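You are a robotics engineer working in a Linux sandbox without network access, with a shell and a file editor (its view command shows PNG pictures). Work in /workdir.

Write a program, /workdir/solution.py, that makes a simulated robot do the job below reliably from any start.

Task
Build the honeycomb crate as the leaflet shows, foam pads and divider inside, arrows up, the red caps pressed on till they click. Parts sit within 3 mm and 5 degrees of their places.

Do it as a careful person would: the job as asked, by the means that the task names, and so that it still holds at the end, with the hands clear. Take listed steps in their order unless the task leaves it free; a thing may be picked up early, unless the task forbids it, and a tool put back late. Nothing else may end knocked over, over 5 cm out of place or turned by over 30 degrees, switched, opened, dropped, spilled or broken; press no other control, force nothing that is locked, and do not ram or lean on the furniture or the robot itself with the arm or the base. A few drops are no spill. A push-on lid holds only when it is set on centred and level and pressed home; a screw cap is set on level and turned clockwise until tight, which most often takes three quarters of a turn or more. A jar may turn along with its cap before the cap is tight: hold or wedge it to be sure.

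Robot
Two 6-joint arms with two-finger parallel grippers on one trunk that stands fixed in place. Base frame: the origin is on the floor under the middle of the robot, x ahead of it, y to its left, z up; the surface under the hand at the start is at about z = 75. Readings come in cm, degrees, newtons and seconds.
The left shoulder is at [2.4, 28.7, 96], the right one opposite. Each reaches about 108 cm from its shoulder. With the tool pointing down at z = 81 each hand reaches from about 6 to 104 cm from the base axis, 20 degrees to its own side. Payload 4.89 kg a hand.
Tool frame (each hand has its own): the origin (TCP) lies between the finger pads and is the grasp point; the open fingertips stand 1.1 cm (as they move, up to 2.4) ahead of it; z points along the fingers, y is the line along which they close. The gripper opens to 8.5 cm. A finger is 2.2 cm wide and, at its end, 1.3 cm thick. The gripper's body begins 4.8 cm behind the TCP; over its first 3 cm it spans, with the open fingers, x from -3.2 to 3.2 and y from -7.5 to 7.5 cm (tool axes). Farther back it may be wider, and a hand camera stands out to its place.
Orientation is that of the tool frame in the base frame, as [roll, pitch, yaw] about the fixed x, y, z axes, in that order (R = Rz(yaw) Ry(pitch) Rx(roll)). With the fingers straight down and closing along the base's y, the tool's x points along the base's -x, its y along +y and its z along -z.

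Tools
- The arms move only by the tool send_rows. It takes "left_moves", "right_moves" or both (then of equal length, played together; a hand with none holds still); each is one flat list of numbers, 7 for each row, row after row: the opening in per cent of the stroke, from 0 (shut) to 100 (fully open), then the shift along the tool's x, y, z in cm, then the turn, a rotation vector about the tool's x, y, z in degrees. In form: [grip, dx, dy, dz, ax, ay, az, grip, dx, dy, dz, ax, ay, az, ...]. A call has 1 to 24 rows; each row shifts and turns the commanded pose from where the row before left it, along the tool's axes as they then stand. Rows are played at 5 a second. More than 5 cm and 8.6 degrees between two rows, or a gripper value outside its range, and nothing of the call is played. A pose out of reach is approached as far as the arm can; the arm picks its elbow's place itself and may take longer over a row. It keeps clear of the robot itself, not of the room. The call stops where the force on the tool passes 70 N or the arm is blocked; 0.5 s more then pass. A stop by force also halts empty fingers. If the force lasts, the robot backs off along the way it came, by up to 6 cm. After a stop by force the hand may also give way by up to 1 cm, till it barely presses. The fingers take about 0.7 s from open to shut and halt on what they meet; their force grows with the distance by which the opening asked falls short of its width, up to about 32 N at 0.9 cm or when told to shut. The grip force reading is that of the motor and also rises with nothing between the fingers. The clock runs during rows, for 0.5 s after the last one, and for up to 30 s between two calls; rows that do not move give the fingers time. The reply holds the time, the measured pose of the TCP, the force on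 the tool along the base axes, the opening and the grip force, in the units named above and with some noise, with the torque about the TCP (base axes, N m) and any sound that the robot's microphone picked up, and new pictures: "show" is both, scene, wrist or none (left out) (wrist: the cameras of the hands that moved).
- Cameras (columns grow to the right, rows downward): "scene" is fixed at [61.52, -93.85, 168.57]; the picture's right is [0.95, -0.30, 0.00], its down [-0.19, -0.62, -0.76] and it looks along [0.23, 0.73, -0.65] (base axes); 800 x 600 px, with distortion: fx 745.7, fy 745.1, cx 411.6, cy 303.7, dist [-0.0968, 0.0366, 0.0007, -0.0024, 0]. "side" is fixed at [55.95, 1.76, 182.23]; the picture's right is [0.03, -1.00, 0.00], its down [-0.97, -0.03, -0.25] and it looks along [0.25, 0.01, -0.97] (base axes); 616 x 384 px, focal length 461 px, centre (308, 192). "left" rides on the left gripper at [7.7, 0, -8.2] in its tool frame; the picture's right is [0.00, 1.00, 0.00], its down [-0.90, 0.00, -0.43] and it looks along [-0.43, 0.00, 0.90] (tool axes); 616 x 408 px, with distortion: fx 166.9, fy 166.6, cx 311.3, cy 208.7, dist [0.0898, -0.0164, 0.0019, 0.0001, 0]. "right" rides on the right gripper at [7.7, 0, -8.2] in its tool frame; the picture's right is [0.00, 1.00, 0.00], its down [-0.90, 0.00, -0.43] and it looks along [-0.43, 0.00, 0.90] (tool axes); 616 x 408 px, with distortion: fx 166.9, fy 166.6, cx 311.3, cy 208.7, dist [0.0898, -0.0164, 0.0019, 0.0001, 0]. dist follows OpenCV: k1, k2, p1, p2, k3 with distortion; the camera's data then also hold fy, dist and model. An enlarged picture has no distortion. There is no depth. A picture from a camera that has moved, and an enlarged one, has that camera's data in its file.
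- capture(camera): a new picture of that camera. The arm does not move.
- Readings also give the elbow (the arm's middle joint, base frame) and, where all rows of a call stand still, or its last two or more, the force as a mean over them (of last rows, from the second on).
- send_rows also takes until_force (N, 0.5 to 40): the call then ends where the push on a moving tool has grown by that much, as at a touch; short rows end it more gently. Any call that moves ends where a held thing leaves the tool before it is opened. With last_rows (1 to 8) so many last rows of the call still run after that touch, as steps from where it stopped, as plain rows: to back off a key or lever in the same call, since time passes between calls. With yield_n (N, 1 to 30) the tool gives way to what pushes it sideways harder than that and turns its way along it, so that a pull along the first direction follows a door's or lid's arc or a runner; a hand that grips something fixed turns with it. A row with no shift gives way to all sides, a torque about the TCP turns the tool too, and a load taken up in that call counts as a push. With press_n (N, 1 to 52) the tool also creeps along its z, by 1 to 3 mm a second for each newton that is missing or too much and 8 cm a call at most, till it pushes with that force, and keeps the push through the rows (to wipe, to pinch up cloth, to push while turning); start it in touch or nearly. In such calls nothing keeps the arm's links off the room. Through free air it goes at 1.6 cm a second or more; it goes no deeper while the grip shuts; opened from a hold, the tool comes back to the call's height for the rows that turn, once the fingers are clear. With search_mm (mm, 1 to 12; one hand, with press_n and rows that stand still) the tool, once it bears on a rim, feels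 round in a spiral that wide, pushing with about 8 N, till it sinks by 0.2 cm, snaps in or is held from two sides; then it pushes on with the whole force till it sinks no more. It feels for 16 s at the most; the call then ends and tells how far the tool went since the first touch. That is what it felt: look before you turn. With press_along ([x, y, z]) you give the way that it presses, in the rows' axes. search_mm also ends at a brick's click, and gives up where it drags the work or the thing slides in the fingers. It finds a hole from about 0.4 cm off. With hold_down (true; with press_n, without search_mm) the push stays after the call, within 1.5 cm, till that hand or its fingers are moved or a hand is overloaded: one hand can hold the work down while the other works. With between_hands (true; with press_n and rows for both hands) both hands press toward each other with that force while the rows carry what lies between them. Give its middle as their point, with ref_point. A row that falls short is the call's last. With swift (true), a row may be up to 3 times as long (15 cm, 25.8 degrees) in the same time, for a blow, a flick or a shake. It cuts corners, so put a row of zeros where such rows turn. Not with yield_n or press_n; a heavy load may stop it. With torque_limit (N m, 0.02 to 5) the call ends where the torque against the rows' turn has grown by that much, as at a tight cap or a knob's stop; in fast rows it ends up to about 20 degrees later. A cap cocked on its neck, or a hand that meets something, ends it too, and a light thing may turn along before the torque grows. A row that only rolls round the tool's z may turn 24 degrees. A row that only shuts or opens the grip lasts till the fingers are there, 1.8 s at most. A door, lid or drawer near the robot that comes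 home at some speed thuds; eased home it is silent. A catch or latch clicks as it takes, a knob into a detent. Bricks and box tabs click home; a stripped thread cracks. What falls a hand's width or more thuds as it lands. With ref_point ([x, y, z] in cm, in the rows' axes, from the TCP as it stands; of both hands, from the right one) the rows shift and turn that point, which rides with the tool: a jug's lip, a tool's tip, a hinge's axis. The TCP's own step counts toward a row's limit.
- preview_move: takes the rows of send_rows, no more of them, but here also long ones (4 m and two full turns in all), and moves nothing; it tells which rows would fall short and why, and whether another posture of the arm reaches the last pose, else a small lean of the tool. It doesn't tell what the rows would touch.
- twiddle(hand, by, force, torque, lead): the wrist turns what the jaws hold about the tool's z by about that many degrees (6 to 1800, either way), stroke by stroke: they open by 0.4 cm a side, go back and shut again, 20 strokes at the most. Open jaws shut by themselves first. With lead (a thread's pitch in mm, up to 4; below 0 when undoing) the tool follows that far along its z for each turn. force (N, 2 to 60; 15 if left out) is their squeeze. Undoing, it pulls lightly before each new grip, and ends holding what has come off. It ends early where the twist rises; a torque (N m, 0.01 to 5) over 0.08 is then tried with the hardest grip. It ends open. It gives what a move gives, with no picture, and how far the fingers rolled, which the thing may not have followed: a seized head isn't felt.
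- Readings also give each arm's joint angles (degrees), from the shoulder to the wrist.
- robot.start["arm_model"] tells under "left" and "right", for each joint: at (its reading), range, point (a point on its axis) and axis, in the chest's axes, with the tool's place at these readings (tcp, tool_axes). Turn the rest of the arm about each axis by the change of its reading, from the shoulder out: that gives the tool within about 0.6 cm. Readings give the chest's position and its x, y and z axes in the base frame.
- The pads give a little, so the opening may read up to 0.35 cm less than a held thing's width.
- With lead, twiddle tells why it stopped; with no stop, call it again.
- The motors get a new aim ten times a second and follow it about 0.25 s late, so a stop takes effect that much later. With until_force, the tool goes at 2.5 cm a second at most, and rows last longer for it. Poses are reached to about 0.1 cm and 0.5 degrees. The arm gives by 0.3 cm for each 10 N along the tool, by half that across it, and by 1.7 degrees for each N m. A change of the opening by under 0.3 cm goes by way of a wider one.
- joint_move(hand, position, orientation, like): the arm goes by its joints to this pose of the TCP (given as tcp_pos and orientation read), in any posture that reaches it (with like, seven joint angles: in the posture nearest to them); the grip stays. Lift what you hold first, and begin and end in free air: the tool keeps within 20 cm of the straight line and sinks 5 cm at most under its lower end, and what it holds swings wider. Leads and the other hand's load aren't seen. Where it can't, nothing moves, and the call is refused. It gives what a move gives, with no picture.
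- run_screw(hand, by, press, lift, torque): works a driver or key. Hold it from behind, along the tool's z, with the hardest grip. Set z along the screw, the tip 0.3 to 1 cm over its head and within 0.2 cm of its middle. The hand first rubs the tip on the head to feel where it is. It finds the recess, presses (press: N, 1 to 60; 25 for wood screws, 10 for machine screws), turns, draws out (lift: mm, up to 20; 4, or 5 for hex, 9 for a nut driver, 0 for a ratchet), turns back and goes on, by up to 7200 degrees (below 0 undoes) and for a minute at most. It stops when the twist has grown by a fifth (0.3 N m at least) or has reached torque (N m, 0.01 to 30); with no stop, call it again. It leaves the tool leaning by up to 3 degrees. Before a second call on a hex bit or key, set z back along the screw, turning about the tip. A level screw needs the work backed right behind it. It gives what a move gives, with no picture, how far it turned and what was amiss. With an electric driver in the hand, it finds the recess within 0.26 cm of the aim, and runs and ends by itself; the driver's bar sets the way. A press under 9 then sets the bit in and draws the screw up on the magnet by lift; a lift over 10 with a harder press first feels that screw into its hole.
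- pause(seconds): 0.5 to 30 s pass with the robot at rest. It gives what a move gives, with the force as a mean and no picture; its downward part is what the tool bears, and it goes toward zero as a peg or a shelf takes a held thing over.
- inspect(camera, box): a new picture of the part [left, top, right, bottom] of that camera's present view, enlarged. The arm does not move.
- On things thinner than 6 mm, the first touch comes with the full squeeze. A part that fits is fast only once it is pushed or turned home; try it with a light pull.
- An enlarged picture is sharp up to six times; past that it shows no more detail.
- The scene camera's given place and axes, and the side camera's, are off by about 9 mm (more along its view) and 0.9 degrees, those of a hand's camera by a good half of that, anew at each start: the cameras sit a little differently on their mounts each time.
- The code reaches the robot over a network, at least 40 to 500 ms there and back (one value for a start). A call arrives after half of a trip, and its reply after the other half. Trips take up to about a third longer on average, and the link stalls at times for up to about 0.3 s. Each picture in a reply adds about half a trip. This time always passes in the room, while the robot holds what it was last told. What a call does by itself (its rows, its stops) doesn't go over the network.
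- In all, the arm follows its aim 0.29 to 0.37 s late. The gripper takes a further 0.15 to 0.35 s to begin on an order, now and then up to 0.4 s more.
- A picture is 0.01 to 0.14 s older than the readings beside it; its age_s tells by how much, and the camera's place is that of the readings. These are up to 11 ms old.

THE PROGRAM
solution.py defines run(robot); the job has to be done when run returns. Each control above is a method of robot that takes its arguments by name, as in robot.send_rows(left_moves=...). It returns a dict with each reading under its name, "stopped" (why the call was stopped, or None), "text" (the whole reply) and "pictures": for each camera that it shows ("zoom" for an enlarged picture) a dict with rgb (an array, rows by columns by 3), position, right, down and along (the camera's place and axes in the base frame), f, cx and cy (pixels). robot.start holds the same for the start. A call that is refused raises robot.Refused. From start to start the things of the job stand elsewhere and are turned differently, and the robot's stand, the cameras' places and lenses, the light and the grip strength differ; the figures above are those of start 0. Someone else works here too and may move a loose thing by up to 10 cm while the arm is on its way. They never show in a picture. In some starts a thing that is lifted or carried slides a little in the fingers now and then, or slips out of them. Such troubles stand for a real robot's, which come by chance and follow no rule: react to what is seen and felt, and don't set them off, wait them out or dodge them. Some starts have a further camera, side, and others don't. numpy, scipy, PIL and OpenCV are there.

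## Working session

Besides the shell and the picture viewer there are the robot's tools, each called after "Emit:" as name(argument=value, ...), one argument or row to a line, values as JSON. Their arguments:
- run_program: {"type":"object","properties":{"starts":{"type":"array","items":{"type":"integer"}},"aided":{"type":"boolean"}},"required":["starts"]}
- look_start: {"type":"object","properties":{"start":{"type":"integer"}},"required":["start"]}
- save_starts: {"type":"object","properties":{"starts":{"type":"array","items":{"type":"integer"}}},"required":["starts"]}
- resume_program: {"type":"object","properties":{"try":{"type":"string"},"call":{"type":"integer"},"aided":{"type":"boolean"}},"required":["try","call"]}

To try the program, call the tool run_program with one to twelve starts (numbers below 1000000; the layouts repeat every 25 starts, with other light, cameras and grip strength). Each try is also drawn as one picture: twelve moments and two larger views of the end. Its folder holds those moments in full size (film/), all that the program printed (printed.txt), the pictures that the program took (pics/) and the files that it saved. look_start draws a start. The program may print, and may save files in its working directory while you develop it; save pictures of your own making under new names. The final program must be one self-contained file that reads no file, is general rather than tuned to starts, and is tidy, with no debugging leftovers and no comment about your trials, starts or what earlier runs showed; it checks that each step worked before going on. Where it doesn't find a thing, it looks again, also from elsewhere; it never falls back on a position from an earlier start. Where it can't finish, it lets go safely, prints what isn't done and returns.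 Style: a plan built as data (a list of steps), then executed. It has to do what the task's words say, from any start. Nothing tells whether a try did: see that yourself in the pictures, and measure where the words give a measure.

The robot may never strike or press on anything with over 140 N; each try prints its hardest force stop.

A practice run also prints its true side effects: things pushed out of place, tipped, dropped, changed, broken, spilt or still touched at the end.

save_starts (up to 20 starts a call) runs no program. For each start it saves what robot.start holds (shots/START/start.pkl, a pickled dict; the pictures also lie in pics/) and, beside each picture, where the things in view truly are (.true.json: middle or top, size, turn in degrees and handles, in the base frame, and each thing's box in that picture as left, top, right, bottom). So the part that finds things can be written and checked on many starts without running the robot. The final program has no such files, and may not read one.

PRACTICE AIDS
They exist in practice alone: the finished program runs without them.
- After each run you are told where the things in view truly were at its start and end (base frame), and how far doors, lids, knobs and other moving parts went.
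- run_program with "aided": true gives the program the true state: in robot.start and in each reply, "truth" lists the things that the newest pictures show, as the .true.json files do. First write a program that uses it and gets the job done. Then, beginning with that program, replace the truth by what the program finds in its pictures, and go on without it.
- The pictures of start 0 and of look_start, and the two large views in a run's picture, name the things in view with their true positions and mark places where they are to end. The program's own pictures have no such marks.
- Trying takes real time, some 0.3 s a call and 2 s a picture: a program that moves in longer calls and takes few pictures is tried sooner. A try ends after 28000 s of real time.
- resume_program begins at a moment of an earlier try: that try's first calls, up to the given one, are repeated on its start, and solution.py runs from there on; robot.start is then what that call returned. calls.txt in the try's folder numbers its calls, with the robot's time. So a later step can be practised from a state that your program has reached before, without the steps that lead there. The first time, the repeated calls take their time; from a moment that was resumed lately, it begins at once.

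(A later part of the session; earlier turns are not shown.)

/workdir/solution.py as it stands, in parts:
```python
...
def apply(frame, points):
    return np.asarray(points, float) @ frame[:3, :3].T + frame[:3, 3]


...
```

```bash
cd /workdir && cp dev/final_047.py solution.py && cat src/h_handler.py
```

```text
# ---------------------------------------------------------------- handling one part

HANDOVERS = 4               # at most, to get a better hold of a part
ACROSS = np.array([(0, 0), (0, 0.28), (0, -0.28)])  # offsets at which a part feels for its guides
AROUND = np.r_[ACROSS, 0.14 * np.array(SIGNS) * (1.73, 1)]
SLANTS = twist([[0, 0, 0, x, y, 0] for x in range(-36, 37, 12) for y in range(-30, 31, 15)])
POKING = (spun(4)[:, None] @ leaning(0, 0) @ SLANTS).reshape(-1, 4, 4)  # attitudes of shut fingers
TIPS = np.array([apply(tool, block(-1.1, 1.1, -1.1, 1.1, 1.4, 2.4)) for tool in POKING])


class Handler(Finder):
    """Takes parts, sets them down, presses and shoves them, and looks at the outcome."""

    def __init__(self, robot):
        super().__init__(robot)
        self.troubles, self.moves = 0, 0    # in the present step of the plan

    @property
    def chance(self):
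        """How freely to choose: the longer a step takes, the more other ways are tried."""
        return 0.3 * self.troubles + 0.2 * max(0, self.moves - 3)

    def views_of(self, hand, shape, *poses):
        """The part as the working hand sees it, and with the crate as the other hand does."""
        points = np.concatenate([apply(pose, shape.vertices) for pose in poses])
        points = np.r_[points + 1.5, points - 1.5]
        crate = apply(self.base.pose, BASE.vertices)
        return [self.picture(hand, points), self.picture(self.other(hand), np.r_[points, crate])]

    def confirm(self, hand, thing):
        """Looks once more at a part from just above it, in case it has been moved."""
        view = self.picture(hand, around(thing.middle, thing.shape.radius + 2))
        matcher = Matcher(thing.shape, [view], self.solids(thing))
        spin = np.array([0, 0, 0, 0, 0, thing.shape is not CAP or abs(thing.pose[2, 2]) < 0.9])
        near = matcher.fit(thing.pose, (0.4, 0.4, 0, 0, 0, 0) + 2 * spin, tries=500)
        if near.count < 30:     # it is hidden behind others
            return
        rivals = matcher.look_alikes(near.pose)
        if thing.shape not in STANDING:
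            rivals.append(matcher.fit(thing.pose, (3, 3, 0, 0, 0, 0) + 12 * spin))
        seen = near.likely if thing.shape in STANDING else near.good
        if not seen or max(rivals, key=Fit.merit).beats(near, 0.15):
            thing.state = 'lost'
            raise Trouble(f'the {thing.shape.name} is not where it was')
        thing.pose = near.pose

    def grab(self, hand, thing, grips, aim, tool, clear):
        """Moves in from the clear pose and shuts the fingers; tells whether they hold the part."""
        hand.settle(clear)
        if not hand.feel(shift(*0.3 * unit((clear - aim)[:3, 3])) @ aim):
            hand.settle(aim)
        arrived = hand.pose
        if difference(arrived, aim)[0] < 0.35:
            hand.set_grip(0)
            lying, held = (apply(at, thing.shape.vertices) for at in (thing.pose, aim @ inv(tool)))
            rise = (lying - held)[held[:, 2].argmin()]
            if rise[2] > 1:     # a part that is pried up turns about its far edge
                hand.feel(shift(*rise) @ hand.pose, force=15)
        if abs(hand.opening - grips.width) > 0.45:
            hand.set_grip(grips.opening)
            hand.feel(shift(*(clear - aim)[:3, 3]) @ hand.pose)
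            return False
        hold = shift(*(inv(arrived) @ aim)[:3, 3] * (1, 0, 1)) @ inv(tool)
        hand.load = Load(thing, hold, hand.opening, grips.release)
        thing.state, thing.pushes, thing.fast = 'held', 0, False
        return True

    def pick(self, grasp):
        hand, thing = grasp.hand, grasp.thing
        self.watch(self.other(hand))
        self.travel(hand, hovering(thing.pose @ grasp.approach, thing), grasp.grips.opening)
        self.confirm(hand, thing)
        aim = thing.pose @ grasp.approach
        if not self.grab(hand, thing, grasp.grips, aim, grasp.tool, hovering(aim, thing)):
            thing.state = 'lost'
            raise Trouble(f'the fingers did not get hold of the {thing.shape.name}')
        self.lift(hand)

    def hand_over(self, giver, target):
        """Passes the load to the other hand; returns the hand that then holds it."""
        taker, load, thing = self.other(giver), giver.load, giver.load.thing
        self.park(taker)
        pose, grips, tool = best_meeting(self, giver, target, self.chance)
        self.travel(giver, pose)
        middle, radius = apply(giver.pose @ load.hold, thing.shape.middle), thing.shape.radius + 2
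        views = self.survey(taker, middle, radius, 2)
        if not self.measure_hold(giver, views + [self.picture(giver, around(middle, radius, 12))]):
            return giver
        thing.pose = giver.pose @ load.hold
        aim = thing.pose @ tool
        clear = aim @ shift(z=-STANDOFF)
        room = Passage(taker, giver.boxes_at(giver.pose, load.release), [grips.opening])
        if room.least_gap([clear, aim]) < 0.2:
            return giver
        self.travel(taker, clear, grips.opening)
        there = difference(taker.pose, clear)[0] < 1
        if not (there and self.grab(taker, thing, grips, aim, tool, clear)):
            return giver
        giver.load = None
        giver.set_grip(load.release)
        giver.feel(giver.pose @ shift(z=-STANDOFF), force=10)
        self.watch(giver)
        return taker

    def lift(self, hand):
        """Draws the load up till it is clear of everything."""
        if hand.feel(self.passage(hand).freed(hand.pose), force=20):
            raise Trouble(f'the {hand.load.thing.shape.name} is caught')

    def measure_hold(self, hand, views):
        """Finds how the load sits in the fingers, where it may have slid."""
        load, tool = hand.load, hand.pose
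        shape = load.thing.shape
        matcher = Matcher(shape, views, self.solids())
        swing = {PAD: (12, 4, 1.5), CAP: (0, 0, 0)}.get(shape, (2, 4, 1.5))
        fit = matcher.fit(tool @ load.hold, (0.6, 0.2, 0.6, *swing), tool)
        slid = matcher.fit(tool @ load.hold, (2.5, 0.3, 2.5, swing[0], 25, 2), tool, 5000)
        if shape is not CAP:
            fit = max(fit, slid, key=Fit.merit)
        elif np.greater(difference(fit.pose, slid.pose), (0.5, 9)).any() and slid.beats(fit, 0.08):
            fit = slid
        rival = max([fit, *matcher.look_alikes(fit.pose)], key=Fit.merit)
        fit = rival if rival.beats(fit, 0.06) else fit
        fit = fit if shape is CAP else matcher.right_way(fit, 0.3)
        if fit.good:
            seen = inv(tool) @ fit.pose
            doubtful = shape is POST and np.less(difference(load.hold, seen), (0.7, 3)).all()
            load.hold = midway(load.hold, seen) if doubtful else seen
        return fit.good

    def follow_base(self, views):
        """The base has some play in its jig, and takes along what is built on it."""
        fit = Matcher(BASE, views, self.solids(self.base)).fit(
            self.base.pose, (0.2, 0.2, 0, 0, 0, 0.6), tries=300)
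        change = fit.pose @ inv(self.base.pose) if fit.good else np.eye(4)
        for thing in [self.base, *self.things]:
            if thing.state == 'built':
                thing.pose = change @ thing.pose
        return change

    def lowest(self, hand, goal):
        """How near to its goal the hand has room to bring the load, and to let go of it."""
        heights = np.arange(0, WALL_HEIGHT + 1, 0.05)
        passage = self.prospect(hand, hand.load.thing, (hand.load.width, hand.load.release))
        room = passage.gaps(lifted(heights) @ goal @ inv(hand.load.hold))
        return heights[np.argmax(np.r_[room[:-1] > 0.15, True])]

    def lower(self, hand, goal, entry, floor):
        """Feels the load into its guides and down toward its goal; tells whether it went in."""
        shape, hold = hand.load.thing.shape, hand.load.hold
        frame = shift(*goal[:3, 3]) @ turn(z=heading(goal[:3, 1]) - 90)
        offset, misses, clicks = np.zeros(2), 0, self.link.clicks

        def tool(height, along=0.0, lean=0.0):
            there = frame @ shift(along + offset[0], offset[1], height) @ turn(y=lean)
            return there @ inv(frame) @ goal @ inv(hold)

        def height():
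            return (hand.pose @ hold)[2, 3] - goal[2, 3]

        def dip(upper, lower):
            hand.feel(tool(*upper))
            hand.settle(tool(*upper), hold[:3, 3])
            hand.feel(tool(*lower))
            tipping = shape not in (POST, CAP) and hand.force[2] > 2.5
            return not entry or height() < lower[0] + 0.35 and not tipping

        stages = [([max(entry, floor) + 0.4], [max(entry - 0.9, floor, 0.3)])]
        if entry == WALL_HEIGHT:    # one end, then the other, then past the end of the divider
            lean = math.degrees(0.9 / shape.size[0])
            way = max((1, -1), key=lambda way: hand.slack(tool(entry, 0, way * lean)[None])[0])
            stages = [((entry + 0.85, -0.35 * way, way * lean), (entry, -0.35 * way, way * lean)),
                      ((entry, 0.25 * way, way * lean), (entry - 0.6, 0.25 * way)),
                      ([DIVIDER.size[2] + 0.5], [DIVIDER.size[2] - 0.7])]
        for stage in stages:
            trials = offset + (AROUND if shape in (POST, CAP, LID) else ACROSS)
            for offset in trials:
                if dip(*stage) or self.link.clicks > clicks:
                    break
                misses += 1
            else:
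                return False
        if misses and shape in BOARDS:  # an end that was caught may have turned it in the fingers
            self.measure_hold(hand, self.views_of(hand, shape, hand.pose @ hold))
            if difference(hold, hand.load.hold)[1] > 3:
                return False
        if floor > 0.3:
            hand.settle(tool(floor), hold[:3, 3])
            return True
        force = 4 if not entry else 18 if shape is CAP else 8
        for level in [*np.arange(height() - 0.7, 0.6, -3), -0.4]:
            if hand.feel(tool(level), force=force):
                break
        return height() < 0.5 or entry in (0, WALL_HEIGHT) or self.link.clicks > clicks

    def let_go(self, hand):
        load, hand.load = hand.load, None
        load.thing.pose, load.thing.state = hand.pose @ load.hold, 'loose'
        hand.set_grip(load.release)
        hand.feel(hovering(hand.pose, load.thing), force=10)

    def ready(self, hand, target):
        """The hand and the goal for a load, which changes hands till its hold allows a goal."""
        shape = hand.load.thing.shape
        for attempt in range(1 + HANDOVERS * (shape in STANDING)):
            hand = self.hand_over(hand, target) if attempt else hand
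            for goal in target.poses:
                above = shift(z=target.entry + APPROACH) @ goal @ inv(hand.load.hold)
                if hand.slack(above[None])[0] > -0.3 and self.lowest(hand, goal) <= target.highest:
                    self.watch(self.other(hand))
                    return hand, goal
        raise Trouble(f'the {shape.name} cannot be set down as it is held')

    def deliver(self, hand, goal, entry):
        """Brings the load to a goal on the base, in the rack or on the bench, and lets go."""
        thing, clicks = hand.load.thing, self.link.clicks
        on_base = goal[2, 3] > self.base.pose[2, 3] - 1 and self.over_base(goal[:3, 3])
        for attempt in range(4):
            target = Target(thing.shape.alike(goal), entry)
            hand, goal = self.ready(hand, target)
            hold = hand.load.hold
            self.travel(hand, shift(z=entry + APPROACH) @ goal @ inv(hold))
            views = self.views_of(hand, thing.shape, hand.pose @ hold)
            if on_base:
                goal = self.follow_base(views) @ goal
            seen = self.measure_hold(hand, views) or attempt > 0
            floor = self.lowest(hand, goal)
            if not seen or difference(hold, hand.load.hold)[1] > 6 or floor > target.highest:
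                continue
            if self.lower(hand, goal, entry, floor):
                self.let_go(hand)
                thing.fast = self.link.clicks > clicks
                return self.examine(hand, thing, goal)
            self.lift(hand)
        raise Trouble(f'the {thing.shape.name} cannot be set down where it is to go')

    def assess(self, thing, views, goal):
        """Finds where near its goal a part has come to rest."""
        shape = thing.shape
        matcher = Matcher(shape, views, self.solids(thing))
        spin = 4 * (shape is not CAP or abs(goal[2, 2]) < 0.9)
        seated = matcher.fit(goal, (0.6, 0.6, 0, 0, 0, spin), tries=500)
        fit = max((matcher.fit(pose, (0.6, 0.6, 0.8, 4, 4, spin)) for pose in (goal, thing.pose)),
                  key=Fit.merit)
        proud = fit.beats(seated, 0.1) and not (thing.fast or shape.sits(fit.pose, goal))
        return fit if proud else seated

    def examine(self, hand, thing, goal):
        fit = self.assess(thing, self.views_of(hand, thing.shape, thing.pose, goal), goal)
        if fit.edges < (0.55 if thing.shape is CAP else 0.63) or fit.colour < 0.3:
            thing.state = 'lost'
            raise Trouble(f'the {thing.shape.name} is not where it was left')
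        thing.pose = fit.pose

    def point_at(self, thing, tools, way, costs=0.0):
        """Takes the shut fingers of the better placed hand to one of the poses, to go on by a way.

        Returns that hand, or nothing if neither has room.
        """
        thing.pushes += 1
        costs = np.where(gripper_boxes(0).at(tools).gaps(thing.boxes, far=0.5) > 0.1, costs, np.inf)
        choices, shares = [], np.linspace(0, 1, 1 + math.ceil(np.linalg.norm(way) / 2.5))
        for hand in self.hands:
            total = costs + RANDOM.uniform(0, self.chance, len(tools))
            for share in shares:
                stops = Stops(self, hand, thing, shift(*share * way) @ tools, [0])
                stops.check(np.nonzero(np.isfinite(total))[0])
                total += stops.costs / len(shares)
            choices.append((total.min(), hand, tools[total.argmin()]))
        cost, hand, start = min(choices, key=lambda choice: choice[0])
        if cost == np.inf:
            return None
        self.watch(self.other(hand))
        self.travel(hand, hovering(start, thing), 0)
        if not hand.feel(start):
            hand.settle(start)
        return hand

    def back_off(self, hand, thing, way):
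        """Takes the fingers from a part that they have pushed in the given direction."""
        hand.feel(shift(*-0.6 * unit(way)) @ hand.pose, force=20)
        hand.feel(raised(hovering(hand.pose, thing), 1), force=10)

    def press(self, thing, goal):
        """Pushes a part home, and feels how far down it is then."""
        top, home = (apply(pose, (0, 0, thing.shape.size[2])) for pose in (thing.pose, goal))
        tools = shift(*top + 0.6 * UP) @ spun(24) @ leaning(0, 0) @ shift(z=-fingertip(0))
        clicks = self.link.clicks
        hand = self.point_at(thing, tools, np.zeros(3))
        if hand:
            hand.feel(shift(z=home[2] - top[2] - 1.8) @ hand.pose, force=25)
            height = hand.pose[2, 3] - fingertip(0) - home[2]
            thing.fast = self.link.clicks > clicks or abs(height) < 0.3
            self.back_off(hand, thing, -UP)
            self.examine(hand, thing, goal)

    def shove(self, thing, way, aside=0.0):
        """Slides a part by a level vector, pushing so far aside of its middle; returns the hand."""
        frame = shift(*thing.middle) @ turn(z=heading(way))
        eye = np.array([-1e3, aside, 0])
        rays = np.array([(1e3, y, z) for y in (-0.5, 0.5) for z in np.arange(-10, 10, 0.05)])
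        backs = eye[0] + 1e3 * thing.boxes.at(inv(frame)).first_hits(eye, rays)
        face = rays[backs <= backs.min() + 0.6, 2]
        tools = POKING.copy()
        tools[:, :3, 3] = np.c_[min(backs.min(), 0) - 0.4 - TIPS[..., 0].max(1),
                                aside - TIPS[..., 1].mean(1), -TIPS[..., 2].min(1)]
        levels = np.linspace(max(face.min() + 0.35, face.max() - 1.65), face.max() - 0.15, 4)
        bears = levels[:, None] + np.ptp(TIPS[:, 1::2, 2], axis=1) < face.max()
        costs = np.where(bears, levels[:, None] + 2 * POKING[:, 0, 2].clip(max=0) ** 2, np.inf)
        stroke = way + 0.4 * unit(way)
        hand = self.point_at(thing, (frame @ lifted(levels)[:, None] @ tools).reshape(-1, 4, 4),
                             stroke, costs.ravel())
        if hand:
            hand.feel(shift(*stroke) @ hand.pose, force=8)
            thing.pose = shift(*way) @ thing.pose
            self.back_off(hand, thing, way)
        return hand

    def drag(self, thing, spots, way, costs):
        """Presses on a part at one of the spots and draws it along a level way, if it can."""
        tools = shift(z=0.6) @ turn(z=heading(way)) @ POKING
        tips = tools[:, :3, :3] @ np.array(block(-1.1, 1.1, -0.72, 0.72, 2.4, 2.4)).T
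        low = tips[:, 2:] < tips[:, 2:].min(2, keepdims=True) + 0.05
        tools[:, :3, 3] -= (tips * low).sum(2) / low.sum(2)
        tools = (twist(np.pad(spots, ((0, 0), (0, 3))))[:, None] @ tools).reshape(-1, 4, 4)
        hand = self.point_at(thing, tools, way, np.repeat(costs, len(POKING)))
        if hand:
            if hand.feel(shift(z=-1.8) @ hand.pose, force=3):
                hand.move(shift(*way) @ hand.pose, step=0.5, until_force=12, press_n=4,
                          press_along=(-hand.pose[2, :3]).tolist())
            thing.pose = shift(*way) @ thing.pose
            self.back_off(hand, thing, -UP)
        return hand
```

```bash
cd /workdir && cat dev/lg.sh; dev/lg.sh 053_start501223 438 463 200; echo ------; dev/lg.sh 053_start501223 324 349 200
```

```text
#!/bin/bash
# lg.sh run from to : condensed log between call numbers
awk -v a=$2 -v b=$3 '/^[0-9]+ t=/{n=$1} n>=a && n<=b' /workdir/runs/$1/log.txt | sed -E 's/ t=[0-9.]+//; s/rows=/r/; s/ F=/ /; s/ +/ /g; s/, /,/g; s/stopped in row ([0-9]+) \([a-z]+ hand\): /STOP\1 /; s/ fit / /; s/ v\[[0-9,]*\]//; s/left/L/; s/right/R/; s/ [po]=/ /g' | cut -c1-${4:-135}
438 R r9 10 [72.03,14.57,102.66] [-178.7,-11.5,-0.3] w=1.0 [ 0.6 -0.4 0.1] 
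 fit207 base [75.15 4.12 80.28 0. 0. 90.05] e=0.97 c=0.83 
 fit208 short wall [ 75.13 14.57 92.64 -0.16 0.5 -179.91] e=0.87 c=0.92 err [ 0.29 -0.14 -0.18] tilt 0.5/1
 fit209 short wall [ 75.07 14.61 92.67 -0.26 0.29 -179.64] e=0.89 c=0.92 err [ 0.25 -0.11 -0.16] tilt 0.4/1
 fit210 short wall [ 75.1 14.59 92.67 -0.26 0.29 -179.97] e=0.86 c=0.92 err [ 0.27 -0.14 -0.16] tilt 0.4/1
 hold short wall True 0.05 0.3 
441 R r4 6 [71.77,14.47,100.87] [-179.1,-15.3,-0.2] w=1.0 [0. 0.2 0.3] 
442 R r1 6 [71.67,14.39,100.87] [-179.1,-15.3,-0.2] w=1.0 [0.4 0.3 0.1] 
443 R r2 6 [71.69,14.46,99.95] [-179.1,-15.2,-0.2] w=1.0 [-0.3 -0.1 0.6] 
444 R r2 6 [71.2,14.41,100.07] [-179.1,-15.3,-0.2] w=1.0 [ 0.9 -0.6 1.8] 
445 R r1 6 [71.08,14.41,100.09] [-179.1,-15.4,-0.2] w=1.0 [ 2.3 -0.3 3.7] 
446 R r2 6 [71.79,14.39,99.81] [-178.7,-11.5,-0.7] w=1.0 [ 2.8 -0.2 5. ] 
447 R r2 6 [71.09,14.18,99.75] [-178.7,-15.7,-0.7] w=1.0 [2.3 1.7 0.2] 
448 R r1 6 [71.13,14.12,99.92] [-178.8,-15.7,-0.7] w=1.0 [ 2.4 1.8 -1.1] 
449 R r1 6 [70.95,14.09,100.01] [-178.7,-15.8,-0.7] w=1.0 [ 1. 2.2 -0.8] 
450 R r2 6 [71.78,14.06,100.07] [-178.8,-11.8,-0.5] w=1.0 [-0.5 -1.4 5.1] 
451 R r2 6 [71.28,14.54,100.18] [-179.2,-14.0,-0.4] w=1.0 [ 0.2 -0.7 0.5] STOP2 the force on the tool changed by as much as was asked; the commanded pose now lies on the row's line,as far along as the
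452 R r1 6 [71.22,14.71,100.24] [-179.1,-15.5,-0.4] w=1.0 [ 0.4 -1.2 2.8] 
453 R r1 6 [71.1,14.71,100.25] [-179.0,-15.6,-0.4] w=1.0 [ 0.8 -1. 6. ] 
454 R r1 6 [71.06,14.76,100.24] [-179.1,-15.7,-0.4] w=1.0 [ 2.2 -1.8 11.4] 
455 R r1 6 [71.08,14.71,100.19] [-179.0,-15.6,-0.4] w=1.0 [ 2.2 -1.6 15.3] 
456 R r1 6 [71.05,14.63,100.18] [-179.0,-15.7,-0.4] w=1.0 [ 1.9 -1.6 17.7] 
457 R r2 6 [71.92,14.57,99.87] [-178.9,-11.6,-0.4] w=1.0 [ 3.4 -2.4 22.3] 
## #457 R [71.92,14.57,99.87] [ 3.4 -2.4 22.3] []
458 R r8 20 [71.74,14.77,102.54] [-178.8,-11.5,-0.4] w=1.0 [ 0.2 -1. 0. ] 
@@ 14 440 457 err +0.10 +0.22 +0.0 ok False caught True
459 R r6 20 [71.72,14.78,105.4] [-178.8,-11.5,-0.4] w=1.0 [ 0.4 0.7 -0.4] 
460 R r5 [72.24,14.63,107.29] [-178.8,-11.5,-0.4] w=1.0 [0.6 0.1 0.2] 
461 R r10 10 [72.11,14.45,102.79] [-178.8,-11.6,-0.4] w=1.0 [0.6 0.1 0.3] 
 fit211 base [75.16 4.09 80.28 0. 0. 90.09] e=0.97 c=0.82 
 fit212 short wall [ 74.91 14.44 92.87 -0.1 -1.15 179.92] e=0.88 c=0.92 err [ 0.21 -0.06 -0.16] tilt 1.2/3
 fit213 short wall [ 74.85 14.45 92.88 -0.19 -1.9 179.93] e=0.86 c=0.92 err [ 0.22 -0.06 -0.15] tilt 1.9/3
 fit214 short wall [ 74.91 14.45 92.87 -0.1 -1.15 179.89] e=0.88 c=0.92 err [ 0.21 -0.06 -0.16] tilt 1.2/3
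 hold short wall True 0.27 1.6 
------
324 R r9 10 [72.38,14.56,102.44] [-179.1,-9.4,-0.7] w=1.0 [ 0.3 -0.7 -0.5] 
 fit180 base [75.18 4.06 80.28 0. 0. 89.91] e=0.97 c=0.82 
 fit181 short wall [ 75.45 14.45 92.69 0.25 0.99 179.63] e=0.87 c=0.92 err [ 0.26 -0.13 -0.24] tilt 1.0/1
 fit182 short wall [ 75.45 14.45 92.69 0.24 0.97 179.62] e=0.87 c=0.92 err [ 0.26 -0.13 -0.24] tilt 1.0/1
 fit183 short wall [ 75.45 14.45 92.69 0.25 0.99 179.61] e=0.87 c=0.92 err [ 0.26 -0.13 -0.24] tilt 1.0/1
 hold short wall True 0.45 1.4 
327 R r4 6 [71.91,14.68,100.69] [-178.5,-12.6,-0.2] w=1.0 [-0.3 0.2 -0.7] 
328 R r1 6 [71.78,14.59,100.59] [-178.5,-12.6,-0.2] w=1.0 [-0.5 -0.5 0.1] 
329 R r1 6 [71.92,14.61,100.66] [-178.5,-12.6,-0.2] w=1.0 [ 0.1 -0.5 -0.2] 
330 R r2 6 [71.9,14.58,99.82] [-178.6,-12.6,-0.2] w=1.0 [ 0. -0.2 -0.3] 
331 R r2 6 [71.22,14.78,99.91] [-178.6,-12.9,-0.1] w=1.0 [ 2.1 -1.2 3.2] 
332 R r1 6 [71.26,14.7,99.88] [-178.5,-12.8,-0.2] w=1.0 [ 1.4 -0.6 4.1] 
333 R r1 6 [71.31,14.49,99.84] [-178.4,-12.8,-0.2] w=1.0 [1.4 0.1 3.9] 
334 R r1 6 [71.21,14.5,99.85] [-178.6,-13.0,-0.2] w=1.0 [ 4.3 -0.4 5.8] 
335 R r1 6 [71.21,14.5,99.84] [-178.6,-13.0,-0.2] w=1.0 [ 4. -1.2 6.5] 
336 R r1 6 [71.25,14.69,99.83] [-178.7,-13.0,-0.1] w=1.0 [ 4.3 -1.2 7.3] 
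337 R r2 6 [71.84,14.84,99.72] [-178.4,-10.0,-0.1] w=1.0 [0.1 0.5 0.6] STOP2 the force on the tool changed by as much as was asked; the commanded pose now lies on the row's line,as far along as the to
338 R r2 6 [71.34,14.36,99.82] [-178.7,-12.6,-0.6] w=1.0 [ 1.6 -0.5 0.7] 
339 R r1 6 [71.28,14.39,99.85] [-178.7,-12.6,-0.5] w=1.0 [0.9 0.3 2.7] 
340 R r2 6 [71.89,14.34,99.59] [-178.9,-8.6,-0.5] w=1.0 [2.7 0.5 5.6] 
341 R r2 6 [71.26,14.78,99.84] [-179.0,-12.7,-0.4] w=1.0 [ 3.5 -1.5 3.9] 
342 R r1 6 [71.25,14.99,99.5] [-179.4,-12.8,-0.2] w=1.0 [ 2.4 -2.5 1.8] 
343 R r1 6 [71.3,15.0,99.6] [-179.5,-12.7,-0.1] w=1.0 [ 2. -1. -0.7] 
344 R r1 6 [71.2,15.03,100.05] [-179.0,-12.5,-0.4] w=1.0 [0.6 0.1 0.3] 
345 R r1 6 [71.29,15.02,99.97] [-179.0,-12.5,-0.4] w=1.0 [ 1.1 -0.6 3.2] 
346 R r1 6 [71.33,14.88,99.94] [-179.0,-12.6,-0.4] w=1.0 [ 1.1 -0.2 4.6] 
347 R r2 6 [71.91,14.92,99.8] [-178.9,-9.5,-0.4] w=1.0 [ 0.1 -1.2 2.1] STOP2 the force on the tool changed by as much as was asked; the commanded pose now lies on the row's line,as far along as the to
348 R r8 20 [71.86,14.9,103.71] [-178.8,-9.5,-0.4] w=1.0 [ 0.4 -1. -0.1] 
@@ 14 326 347 err +0.07 -0.04 +0.2 ok False caught False
349 R r5 [72.08,14.55,106.89] [-178.8,-8.3,-0.4] w=1.0 [-0.1 -0.2 -0.2] 
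```

```bash
cd /workdir && cat src/d_hands.py; grep -n -A3 '^458 t=' runs/053_start501223/log.txt | cut -c1-500
```

```text
# ---------------------------------------------------------------- the hands

WIDE = 8.5                  # the gripper's full opening
ROWS = 24                   # at most, in one call
NARROWEST = 22.0            # an enlarged picture takes in at least this much of the scene


@dataclass(eq=False)
class Thing:
    shape: Shape
    pose: np.ndarray        # where it is, or was last known to be
    home: np.ndarray        # where it was at the start
    state: str = 'loose'    # loose, held, lost or built
    place: np.ndarray = None    # on the base, once it has been chosen for one
    pushes: int = 0         # how often it has been pressed or shoved since it was set down
    fast: bool = False      # it has clicked, or has been felt to be home

    @property
    def boxes(self):
        return self.shape.solids.at(self.pose)

    @property
    def middle(self):
        return apply(self.pose, self.shape.middle)


@dataclass
class Load:
    """A thing in the fingers, and its pose in the tool's frame."""
    thing: Thing
    hold: np.ndarray
    width: float            # between the fingers
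    release: float          # their opening as they let go


class Link:
    """The line to the robot: keeps the last readings and what was heard."""

    def __init__(self, robot):
        self.robot, self.readings, self.clicks = robot, robot.start, 0

    def play(self, side, rows, **guards):
        moves = {f'{side}_moves': [float(value) for row in rows for value in row]}
        self.readings = self.robot.send_rows(**moves, **guards)
        sounds = [line for line in self.readings['text'].splitlines() if line.startswith('heard')]
        self.clicks += any(word in line for line in sounds for word in ('snap', 'click'))
        return self.readings['stopped']


class Hand:
    """One arm: what it can reach, the room that it takes, and its moves."""

    def __init__(self, link, side):
        self.link, self.side, self.sign = link, side, 1 if side == 'left' else -1
        self.camera, self.lens, self.load = Camera(), link.readings['pictures'][side], None
        self.camera.adapt(self.lens['rgb'])
        self.aim, self.grip = self.pose, min(self.opening, WIDE)
        model = link.readings['arm_model'][side]
        points, axes = np.array(model['point']), unit(np.array(model['axis']))
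        self.shoulder = points[0] + link.readings['chest position']
        self.upper_arm = np.linalg.norm(np.cross(points[3] - points[1], axes[1]))
        self.forearm = np.linalg.norm(np.cross(points[4] - points[3], axes[1]))
        self.offset = (points[5] - points[0]) @ axes[1]
        self.wrist = abs((points[6] - points[5]) @ axes[5])
        self.length = abs((model['tcp'] - points[5]) @ axes[6])

    @property
    def pose(self):
        pose = shift(*self.link.readings[f'{self.side}_tcp_pos'])
        angles = self.link.readings[f'{self.side}_orientation']
        pose[:3, :3] = Rotation.from_euler('xyz', angles, degrees=True).as_matrix()
        return pose

    @property
    def opening(self):
        return self.link.readings[f'{self.side}_width']

    @property
    def force(self):
        return np.array(self.link.readings[f'{self.side}_ft_force'])

    def knuckles(self, poses):
        """The frames where the first two wrist axes cross: x along the second, y the first."""
        wrist = poses[:, :3, 3] - self.length * poses[:, :3, 2]
        x, y, _ = (wrist - self.shoulder).T
        bearing = np.arctan2(y, x) - np.arcsin(self.offset / np.maximum(np.hypot(x, y), 20))
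        across = np.c_[-np.sin(bearing), np.cos(bearing), 0 * x]
        out = unit(np.cross(poses[:, :3, 2], across))
        frames = np.tile(np.eye(4), (len(poses), 1, 1))
        frames[:, :3] = np.stack([out, across, np.cross(out, across), wrist - self.wrist * out], 2)
        return frames

    def rolls(self, poses):
        out = self.knuckles(poses)[:, :3, 0]
        return np.degrees(np.arctan2((poses[:, :3, 1] * out).sum(1),
                                     -(poses[:, :3, 0] * out).sum(1)))

    def forearms(self, knuckles):
        """The frames at the forearm's end, with x toward the elbow, and how far the arm spans."""
        across = knuckles[:, :3, 1]
        joint = knuckles[:, :3, 3] - self.offset * across
        span = np.linalg.norm(joint - self.shoulder, axis=1, keepdims=True)
        back = (self.shoulder - joint) / span
        cosine = ((span ** 2 + self.forearm ** 2 - self.upper_arm ** 2)
                  / (2 * span * self.forearm)).clip(-1, 1)
        to_elbow = cosine * back + np.sqrt(1 - cosine ** 2) * np.cross(across, back)
        frames = knuckles.copy()
        frames[:, :3] = np.stack([to_elbow, across, np.cross(to_elbow, across), joint], 2)
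        return frames, span[:, 0]

    def slack(self, poses):
        """How much reach is left at each pose; negative where the arm cannot take it."""
        knuckles = self.knuckles(poses)
        forearms, span = self.forearms(knuckles)
        along, _, across = np.einsum('nij,ni->jn', forearms[:, :3, :3], knuckles[:, :3, 0])
        unfolded = np.abs(np.degrees(np.arctan2(across, along)) - 13.5)
        sideways = np.abs((poses[:, :3, 2] * knuckles[:, :3, 1]).sum(1))
        return np.min([self.upper_arm + self.forearm - 0.5 - span, span - 25,
                       0.3 * (unfolded - 16), 20 * (0.87 - sideways),
                       0.3 * (169 - np.abs(self.rolls(poses)))], axis=0)

    def body(self, poses, opening):
        """The boxes of the gripper, the wrist, the forearm and the elbow at each pose."""
        knuckles = self.knuckles(poses)
        housings = Boxes.spanning((-6, 10, -4, 4, -4, 4), (-4, 4, 0, 19 * self.sign, -4, 4))
        forearm = Boxes.spanning((0, self.forearm + 5, -5, 5, -5, 5),
                                 (self.forearm - 7, self.forearm + 7, 0, -21 * self.sign, -7, 7))
        return Boxes.join([gripper_boxes(opening).at(poses), housings.at(knuckles),
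                           forearm.at(self.forearms(knuckles)[0])])

    def boxes_at(self, pose, opening):
        body = self.body(pose[None], opening)
        return Boxes(body.frames[0], body.half)

    @property
    def boxes(self):
        return self.boxes_at(self.pose, self.opening)

    def burden(self, pose):
        """The boxes of the load, if there is one, with the tool at the pose."""
        return [self.load.thing.shape.solids.at(pose @ self.load.hold)] if self.load else []

    def play(self, poses, **guards):
        """Goes through the poses; tells whether it fell short. Notices a load that is lost."""
        grip = min(100, 100 * self.grip / WIDE)
        rows = [[grip, *change[:3, 3], *rotation_vector(change)]
                for change in inv([self.aim, *poses[:-1]]) @ poses]
        stopped = self.link.play(self.side, rows, **guards)
        short = bool(stopped) or np.greater(difference(self.pose, poses[-1]), (1.2, 2.5)).any()
        self.aim = self.pose if short else poses[-1].copy()
        if self.load and (self.opening < 0.6 * self.load.width or 'left the' in (stopped or '')):
            thing = self.load.thing
            thing.state, thing.pose, self.load = 'lost', self.pose @ self.load.hold, None
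            raise Trouble(f'the {thing.shape.name} slipped out of the fingers')
        return short

    def move(self, *waypoints, step=3.0, **guards):
        """Goes straight from waypoint to waypoint; tells whether the move was cut short."""
        self.aim[:3, 3] = self.pose[:3, 3]
        poses = [self.aim]
        for waypoint in waypoints:
            poses += [*between(poses[-1], waypoint, step, 7.0), waypoint]
        poses = poses[1:-1] if guards else poses[1:] + poses[-1:]
        return any(self.play(poses[first:first + ROWS], **guards)
                   for first in range(0, len(poses), ROWS))

    def feel(self, *waypoints, force=6):
        """A slow move that ends at a touch; tells whether it did."""
        return self.move(*waypoints, step=0.5, until_force=force)

    def settle(self, goal, point=(0, 0, 0)):
        """Creeps on till the given point of the tool is where the goal puts it."""
        for _ in range(5):
            error = apply(goal, point) - apply(self.pose, point)
            if (np.abs(error) < (0.07, 0.07, 0.12)).all():
                break
            nudged = goal.copy()
            nudged[:3, 3] = self.pose[:3, 3] + error
            if self.feel(nudged):
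                break

    def set_grip(self, opening):
        self.grip = opening
        self.play([self.aim])

    def picture(self, points, body):
        """An enlarged view of the points, or of all that the camera sees if there are none."""
        size = np.array(self.lens['rgb'].shape[1::-1])
        low, high = np.zeros(2), size
        local = apply(inv(self.pose @ CAMERA @ twist(self.camera.error)), points)
        local = local[local[:, 2] > 1]
        if len(local):
            slopes = (local[:, :2] / local[:, 2:]).clip(-2, 2)
            squared = (slopes ** 2).sum(1, keepdims=True).clip(max=4)
            k1, k2 = self.lens['dist'][:2]
            pixels = slopes * (1 + k1 * squared + k2 * squared ** 2) * self.lens['f']
            pixels += self.lens['cx'], self.lens['cy']
            least = size / size[0] * NARROWEST * self.lens['f'] / local[:, 2].mean()
            span = np.minimum(np.maximum(np.ptp(pixels, axis=0) + 12, least), size)
            low = ((pixels.min(0) + pixels.max(0) - span) / 2).clip(0, size - span)
            high = low + span
        reply = self.link.robot.inspect(camera=self.side, box=[int(v) for v in (*low, *high)])
        return View(reply['pictures']['zoom'], self.camera, self.pose, body)


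613:458 t=810.6 right rows=8 20 p=[71.74, 14.77, 102.54] o=[-178.8, -11.5, -0.4] w=1.0 F=[ 0.2 -1.   0. ]  
614-@@ 14 440 457 err +0.10 +0.22 +0.0 ok False caught True
615-459 t=812.5 right rows=6 20 p=[71.72, 14.78, 105.4] o=[-178.8, -11.5, -0.4] w=1.0 F=[ 0.4  0.7 -0.4]  
616-460 t=814.4 right rows=5  p=[72.24, 14.63, 107.29] o=[-178.8, -11.5, -0.4] w=1.0 F=[0.6 0.1 0.2]  
```

```bash
cd /workdir && dev/lg.sh 053_start160 365 440 170; grep -n "no free way" -B3 -A10 runs/053_start160/log.txt | cut -c1-200 | head -60
```

```text
365 R r10 10 [71.93,14.83,102.67] [179.6,-10.1,-0.1] w=1.02 [ 0.2 -0.2 -0.5] 
 fit197 base [75.06 4.07 80.29 0. 0. 89.96] e=0.96 c=0.82 
 fit198 short wall [ 74.97 14.71 92.58 0.01 -0.05 179.78] e=0.91 c=0.89 err [ 0.17 -0.09 -0.15] tilt 0.0/1
 fit199 short wall [ 74.97 14.71 92.58 0.01 -0.05 179.79] e=0.90 c=0.89 err [ 0.17 -0.09 -0.15] tilt 0.0/1
 fit200 short wall [ 74.97 14.71 92.58 0.01 -0.05 179.8 ] e=0.90 c=0.89 err [ 0.18 -0.09 -0.15] tilt 0.0/1
 hold short wall True 0.02 0.3 
368 R r4 6 [71.77,14.86,101.0] [179.7,-14.6,-0.5] w=1.02 [-0.9 -1.3 0.2] 
369 R r1 6 [71.64,14.8,100.89] [179.7,-14.6,-0.5] w=1.02 [ 0.3 -0.5 -0.2] 
370 R r2 6 [71.67,14.85,100.08] [179.7,-14.6,-0.5] w=1.02 [ 0.6 -0.7 -0.2] 
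371 R r2 6 [71.05,14.9,100.18] [179.7,-14.6,-0.5] w=1.02 [ 1.1 0.2 -0.2] 
372 R r2 6 [71.53,14.85,99.93] [179.7,-12.0,-0.5] w=1.02 [-0.6 0.3 1.3] STOP2 the force on the tool changed by as much as was asked; the commanded pose now lies on the ro
373 R r2 6 [71.58,14.96,99.97] [179.4,-11.5,-0.4] w=1.02 [ 0.1 -0.2 1.4] STOP2 the force on the tool changed by as much as was asked; the commanded pose now lies on the r
374 R r2 6 [71.57,14.89,99.88] [179.4,-10.7,-0.4] w=1.02 [-0.3 0. -0.2] STOP2 the force on the tool changed by as much as was asked; the commanded pose now lies on the ro
375 R r4 6 [71.61,14.86,99.77] [179.5,-10.4,-0.4] w=1.02 [ 0.1 -0.4 0.4] STOP3 the force on the tool changed by as much as was asked; the commanded pose now lies on the r
376 R r2 6 [71.88,14.72,99.76] [179.9,-10.3,-0.3] w=1.02 [-1.4 0.9 3.7] 
377 R r1 6 [71.99,14.42,99.2] [179.7,-9.9,-0.4] w=1.02 [-0.4 -0.6 -0.5] 
378 R r1 6 [72.06,14.63,99.33] [179.7,-9.9,-0.4] w=1.02 [-0.4 -0.1 -0.2] 
379 R r3 6 [71.94,14.58,98.13] [179.7,-9.9,-0.4] w=1.02 [-0.6 0.3 -0.6] 
 fit201 short wall [ 75.22 14.61 88.38 -0.53 3.62 179.7 ] e=0.93 c=0.87 err [0. 0.07 0.04] tilt 3.7/4
 fit202 short wall [ 75.44 14.47 88.17 0.03 4.24 -179.9 ] e=0.92 c=0.86 err [ 0.17 -0.03 -0.17] tilt 4.2/4
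 fit203 short wall [ 75.43 14.47 88.17 0.03 4.24 -179.92] e=0.93 c=0.86 err [ 0.16 -0.03 -0.17] tilt 4.2/4
 hold short wall True 0.52 4.5 SLID
382 R r10 20 [72.06,14.57,103.1] [179.9,-9.5,-0.4] w=1.02 [-0.2 0.4 -0.4] 
@@ 14 367 381 err +0.00 -0.15 -0.5 ok False caught False
383 R r6 [70.72,13.3,107.38] [179.9,-5.4,-0.4] w=1.02 [ 0. 0.1 -1.1] 
384 R r10 10 [72.33,14.77,102.91] [179.9,-5.4,-0.4] w=1.02 [ 0.3 0.7 -0.3] 
 fit204 base [75.08 4.07 80.29 0. 0. 89.91] e=0.97 c=0.82 
 fit205 short wall [ 74.87 14.75 92.82 -0.6 -1.63 179.46] e=0.87 c=0.89 err [ 0.11 -0. -0.11] tilt 1.7/1
 fit206 short wall [ 74.87 14.75 92.82 -0.6 -1.64 179.43] e=0.87 c=0.89 err [ 0.11 -0. -0.1 ] tilt 1.7/1
 fit207 short wall [ 74.88 14.75 92.82 -0.6 -1.63 179.47] e=0.87 c=0.89 err [ 0.12 -0.01 -0.11] tilt 1.7/1
 hold short wall True 0.21 1.6 
387 R r5 6 [71.88,14.4,100.92] [179.5,-11.0,0.1] w=1.02 [-0.2 0. -0.3] 
388 R r1 6 [71.94,14.62,100.79] [179.4,-10.9,0.2] w=1.02 [-0.3 -0.2 -0.1] 
389 R r2 6 [71.94,14.59,100.05] [179.5,-10.9,0.1] w=1.02 [ 0.2 -0.1 -0.5] 
390 R r2 6 [71.29,14.56,100.02] [179.5,-11.0,0.1] w=1.02 [-0.1 0.1 0.2] 
391 R r1 6 [71.42,14.58,100.03] [179.5,-10.9,0.1] w=1.02 [0.3 0.1 0.2] 
392 R r2 6 [71.97,14.58,99.64] [179.6,-7.0,0.1] w=1.02 [ 0.6 -0.3 0. ] 
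393 R r1 6 [72.4,14.58,99.33] [179.6,-7.0,0.1] w=1.02 [ 0.2 1. -0.5] 
394 R r1 6 [72.29,14.56,99.33] [179.6,-7.0,0.1] w=1.02 [-0.6 0.2 -0.4] 
395 R r3 6 [72.27,14.76,97.94] [179.6,-7.0,0.1] w=1.02 [ 0.2 -0.4 -0.2] 
396 R r2 6 [72.31,14.5,97.31] [179.6,-7.0,0.1] w=1.02 [-0.3 -0.2 0.8] 
397 R r12 20 [72.27,14.5,103.44] [179.9,-6.6,0.1] w=1.02 [-0.2 0. 0.2] 
@@ 14 386 396 err -0.05 +0.09 -0.0 ok True caught False
398 R r6 [71.14,13.6,107.29] [179.4,-6.7,0.2] w=1.02 [-0.5 -0.4 -0.6] 
399 R r10 10 [72.36,14.61,102.74] [179.5,-6.7,0.1] w=1.02 [1.4 0.3 0. ] 
 fit208 base [75.08 4.09 80.29 0. 0. 89.91] e=0.97 c=0.80 
 fit209 short wall [ 75.24 14.48 92.62 0.12 -0.08 -179.97] e=0.91 c=0.89 err [ 0.25 -0.1 -0.21] tilt 0.1/1
 fit210 short wall [ 75.24 14.48 92.62 0.13 -0.05 -179.98] e=0.90 c=0.89 err [ 0.25 -0.11 -0.21] tilt 0.1/1
 fit211 short wall [ 75.24 14.49 92.62 0.12 -0.08 -179.98] e=0.90 c=0.89 err [ 0.24 -0.1 -0.21] tilt 0.1/1
 hold short wall True 0.15 0.4 
402 R r4 6 [71.98,14.51,101.07] [179.8,-10.7,0.1] w=1.02 [ 0.6 -0.3 0. ] 
403 R r1 6 [72.06,14.53,100.92] [179.8,-10.7,0.1] w=1.02 [ 0. 0.3 -0.2] 
404 R r2 6 [71.95,14.59,100.21] [179.8,-10.7,0.1] w=1.02 [-0.6 1.1 -0.5] 
405 R r2 6 [71.5,14.48,100.08] [179.8,-10.8,0.1] w=1.02 [-0.1 -0.3 -0.1] 
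406 R r2 6 [72.08,14.53,99.65] [179.8,-6.6,0.1] w=1.02 [-0.3 0.3 0.2] 
407 R r1 6 [72.36,14.45,99.47] [179.8,-6.6,0.1] w=1.02 [ 0.2 0.2 -0.9] 
408 R r3 6 [72.43,14.58,98.22] [179.8,-6.7,0.1] w=1.02 [-0.1 -0.3 0.4] 
409 R r2 6 [72.29,14.54,97.54] [179.8,-6.7,0.1] w=1.02 [ 0.6 -0.6 0. ] 
410 R r1 6 [72.39,14.4,97.29] [179.8,-6.6,0.1] w=1.02 [-0.1 -0.3 0.2] 
411 R r1 6 [72.45,14.48,97.39] [179.8,-6.7,0.1] w=1.02 [-0.8 0. -0.4] 
412 R r13 20 [72.68,14.51,103.94] [-180.0,-6.3,0.0] w=1.02 [ 0.9 -0.4 -1.5] 
@@ 14 401 411 err -0.19 +0.18 +0.0 ok True caught False
413 R r6 [71.0,13.55,107.47] [-179.9,-6.5,0.0] w=1.02 [-0.1 -1.3 -0.7] 
414 R r10 10 [72.07,14.74,102.77] [180.0,-6.5,0.0] w=1.02 [-0.2 0.5 0. ] 
 fit212 base [75.08 4.06 80.29 0. 0. 89.92] e=0.97 c=0.83 
 fit213 short wall [ 74.82 14.73 92.74 -0.26 -0.26 179.86] e=0.87 c=0.86 err [ 0.04 0.01 -0.08] tilt 0.4/0
 fit214 short wall [ 74.82 14.73 92.74 -0.26 -0.25 179.86] e=0.87 c=0.86 err [ 0.04 0.01 -0.08] tilt 0.4/0
 fit215 short wall [ 74.82 14.74 92.74 -0.26 -0.26 179.92] e=0.87 c=0.86 err [ 0.04 0.01 -0.08] tilt 0.4/0
 hold short wall True 0.15 0.2 
417 R r4 6 [71.77,14.65,100.88] [180.0,-10.6,0.6] w=1.02 [0.1 0.7 0. ] 
418 R r1 6 [71.95,14.61,100.95] [180.0,-10.5,0.6] w=1.02 [-0.6 -0.2 -0.3] 
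419 R r2 6 [71.71,14.58,99.95] [180.0,-10.6,0.6] w=1.02 [1.1 0.4 0.3] 
420 R r1 6 [71.3,14.69,100.05] [180.0,-10.6,0.6] w=1.02 [ 1.1 -0.3 -0.8] 
421 R r1 6 [71.33,14.57,100.08] [180.0,-10.6,0.6] w=1.02 [ 1.5 -0.4 -0.6] 
422 R r2 6 [71.67,14.71,99.82] [180.0,-9.1,0.6] w=1.02 [-0.4 -0.7 1.1] STOP2 the force on the tool changed by as much as was asked; the commanded pose now lies on the row
423 R r2 6 [71.94,14.7,99.9] [-180.0,-7.9,0.7] w=1.02 [0.4 0.3 1.3] STOP2 the force on the tool changed by as much as was asked; the commanded pose now lies on the row's 
424 R r2 6 [71.89,14.67,99.84] [-179.9,-7.2,0.4] w=1.02 [-0.3 -0.5 1.1] STOP2 the force on the tool changed by as much as was asked; the commanded pose now lies on the ro
425 R r4 6 [71.94,14.75,99.75] [179.8,-6.9,0.4] w=1.02 [-0.1 -0.2 0.3] STOP3 the force on the tool changed by as much as was asked; the commanded pose now lies on the row
426 R r2 6 [72.11,14.39,99.29] [179.6,-6.3,0.5] w=1.02 [-0.5 -0.5 -0.3] 
427 R r1 6 [72.25,14.38,99.31] [179.7,-6.2,0.4] w=1.02 [-1. 0.7 -0.1] 
428 R r1 6 [72.33,14.37,99.31] [179.7,-6.6,0.9] w=1.02 [-1. 0.9 0.4] 
429 R r3 6 [72.21,14.33,98.19] [179.5,-6.7,0.9] w=1.02 [-0.2 0.1 0.5] 
 fit216 short wall [ 75.49 14.32 88.24 -0.33 2.76 -178.86] e=0.89 c=0.86 err [ 0.15 -0.02 -0.19] tilt 2.8/3
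 fit217 short wall [ 75.6 14.29 88.21 -0.22 3.95 -179.02] e=0.89 c=0.86 err [ 0.16 -0.03 -0.23] tilt 4.0/3
 fit218 short wall [ 75.59 14.3 88.21 -0.21 3.95 -178.86] e=0.90 c=0.86 err [ 0.15 -0.03 -0.23] tilt 4.0/3
 hold short wall True 0.60 4.0 SLID
432 R r10 20 [72.19,14.38,103.31] [179.3,-6.3,1.0] w=1.02 [ 0.1 -0.1 -0.7] 
@@ 14 416 431 err +0.06 -0.05 +0.5 ok False caught False
## there is no free way for the R hand; trying again
433 L r13 [51.87,31.85,108.07] [-179.8,0.2,180.0] w=8.51 [ 0.3 -0.3 0.2] 
434 R r6 20 [72.24,14.3,106.26] [179.2,-5.7,1.0] w=1.02 [ 0.6 -0.4 0.8] 
435 L r13 [55.78,23.88,112.71] [-179.7,35.3,135.1] w=8.51 [ 0.5 0. -0.1] 
436 R r24 [74.97,-7.1,106.44] [-178.6,3.9,-134.1] w=1.02 [ 1.1 0.8 -0.1] 
437 R r22 [79.5,-27.21,103.51] [179.6,-2.5,89.9] w=1.02 [ 0.6 -0.7 0.1] 
438 R r24 10 [79.3,-27.0,91.7] [179.6,-2.5,89.9] w=1.02 [-0.1 -0.6 -0.6] 
439 R r3 10 [79.25,-27.07,90.12] [179.6,-2.5,89.9] w=1.02 [-0.4 -0.5 -0.8] 
 fit219 short wall [ 79.43 -24.84 80.1 0.36 -0.95 -90.08] e=0.88 c=0.94 err [ 0.1 -0.16 -0.03] tilt 1.0/1
 fit220 short wall [ 79.42 -24.82 80.1 0.25 -0.79 -90.04] e=0.90 c=0.94 err [ 0.09 -0.15 -0.02] tilt 0.8/1
 fit221 short wall [ 79.41 -24.82 80.1 0.25 -0.79 -90.04] e=0.90 c=0.94 err [ 0.09 -0.15 -0.02] tilt 0.8/1
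 hold short wall True 0.45 0.8 
584-   hold short wall True 0.60 4.0 SLID
585-432 t=847.2 right rows=10 20 p=[72.19, 14.38, 103.31] o=[179.3, -6.3, 1.0] w=1.02 F=[ 0.1 -0.1 -0.7]  
586-@@ 14 416 431 err +0.06 -0.05 +0.5 ok False caught False
587:## there is no free way for the right hand; trying again
588-433 t=850.7 left rows=13  p=[51.87, 31.85, 108.07] o=[-179.8, 0.2, 180.0] w=8.51 F=[ 0.3 -0.3  0.2]  
589-434 t=852.8 right rows=6 20 p=[72.24, 14.3, 106.26] o=[179.2, -5.7, 1.0] w=1.02 F=[ 0.6 -0.4  0.8]  
590-435 t=856.3 left rows=13  p=[55.78, 23.88, 112.71] o=[-179.7, 35.3, 135.1] w=8.51 F=[ 0.5  0.  -0.1]  
591-436 t=862.5 right rows=24  p=[74.97, -7.1, 106.44] o=[-178.6, 3.9, -134.1] w=1.02 F=[ 1.1  0.8 -0.1]  
592-437 t=867.8 right rows=22  p=[79.5, -27.21, 103.51] o=[179.6, -2.5, 89.9] w=1.02 F=[ 0.6 -0.7  0.1]  
593-438 t=873.4 right rows=24 10 p=[79.3, -27.0, 91.7] o=[179.6, -2.5, 89.9] w=1.02 F=[-0.1 -0.6 -0.6]  
594-439 t=874.9 right rows=3 10 p=[79.25, -27.07, 90.12] o=[179.6, -2.5, 89.9] w=1.02 F=[-0.4 -0.5 -0.8]  
595-   fit219 fit short wall v[104, 105] [ 79.43 -24.84  80.1    0.36  -0.95 -90.08] e=0.88 c=0.94 err [ 0.1  -0.16 -0.03] tilt 1.0/1
596-   fit220 fit short wall v[104, 105] [ 79.42 -24.82  80.1    0.25  -0.79 -90.04] e=0.90 c=0.94 err [ 0.09 -0.15 -0.02] tilt 0.8/1
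597-   fit221 fit short wall v[104, 105] [ 79.41 -24.82  80.1    0.25  -0.79 -90.04] e=0.90 c=0.94 err [ 0.09 -0.15 -0.02] tilt 0.8/1
```

```bash
cd /workdir && python3 - <<'E'
p='src/d_hands.py'
s=open(p).read()
old='''        """Creeps on till the given point of the tool is where the goal puts it."""
        for _ in range(5):
            error = apply(goal, point) - apply(self.pose, point)
            if (np.abs(error) < (0.07, 0.07, 0.12)).all():
                break
'''
new='''        """Creeps on till the given point of the tool is where the goal puts it, or is held back."""
        for _ in range(5):
            error = apply(goal, point) - apply(self.pose, point)
            if (np.abs(error) < (0.07, 0.07, 0.12)).all() or np.linalg.norm(self.force) > 4:
                break
'''
assert old in s
open(p,'w').write(s.replace(old,new))
E
dev/build.sh final && diff dev/final_047.py solution.py; awk 'length>100' solution.py | wc -l; cp solution.py dev/final_054.py; cp -r src src_054; cat src/j_plan.py
```

```text
2616 solution.py
1001c1001
<         """Creeps on till the given point of the tool is where the goal puts it."""
---
>         """Creeps on till the given point of the tool is where the goal puts it, or is held back."""
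1004c1004
<             if (np.abs(error) < (0.07, 0.07, 0.12)).all():
---
>             if (np.abs(error) < (0.07, 0.07, 0.12)).all() or np.linalg.norm(self.force) > 4:
0
# ---------------------------------------------------------------- the plan

CORNERS = [shift(x * PEG_X, y * PEG_Y) @ turn(z=angle)
           for x, y, angle in ((1, 1, 180), (1, -1, 90), (-1, 1, 270), (-1, -1, 0))]
CHECK = ('look over the crate', Builder.check)


def fitting(title, shape, places):
    return [(title, Builder.fit_part, shape, place) for place in places]


ASSEMBLY = [
    *fitting('lay a foam pad', PAD, [shift(0, side * PAD_OFFSET) for side in (-1, 1)]),
    ('bring the caps within reach', Builder.bring_near, CAP),
    *fitting('set a corner post', POST, CORNERS),
    *fitting('stand the divider', DIVIDER, [shift()]),
    CHECK,
    *fitting('slide in a long wall', LONG_WALL, [shift(0, side * PEG_Y) for side in (-1, 1)]),
    CHECK,
    *fitting('slide in a short wall', SHORT_WALL,
             [shift(side * PEG_X) @ turn(z=90) for side in (1, -1)]),
    CHECK,
    *fitting('put on the lid', LID, [shift(z=WALL_HEIGHT)]),
    *fitting('press on a cap', CAP,
             [corner @ shift(z=WALL_HEIGHT + LID_THICKNESS) for corner in CORNERS]),
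    CHECK,
]

PLAN = [
    ('find the base', Builder.find_base),
    ('find the parts', Builder.find_parts,
     [step[2] for step in ASSEMBLY if step[1] is Builder.fit_part]),
    *ASSEMBLY,
]


def run(robot):
    builder = Builder(robot)
    for number, (_, action, *arguments) in enumerate(PLAN):
        try:
            action(builder, *arguments)
        except Exception as trouble:
            print(f'Stopped: {trouble}. Not done:', '; '.join(step[0] for step in PLAN[number:]))
            break
    else:
        print('The crate is built.')
    builder.withdraw()
```

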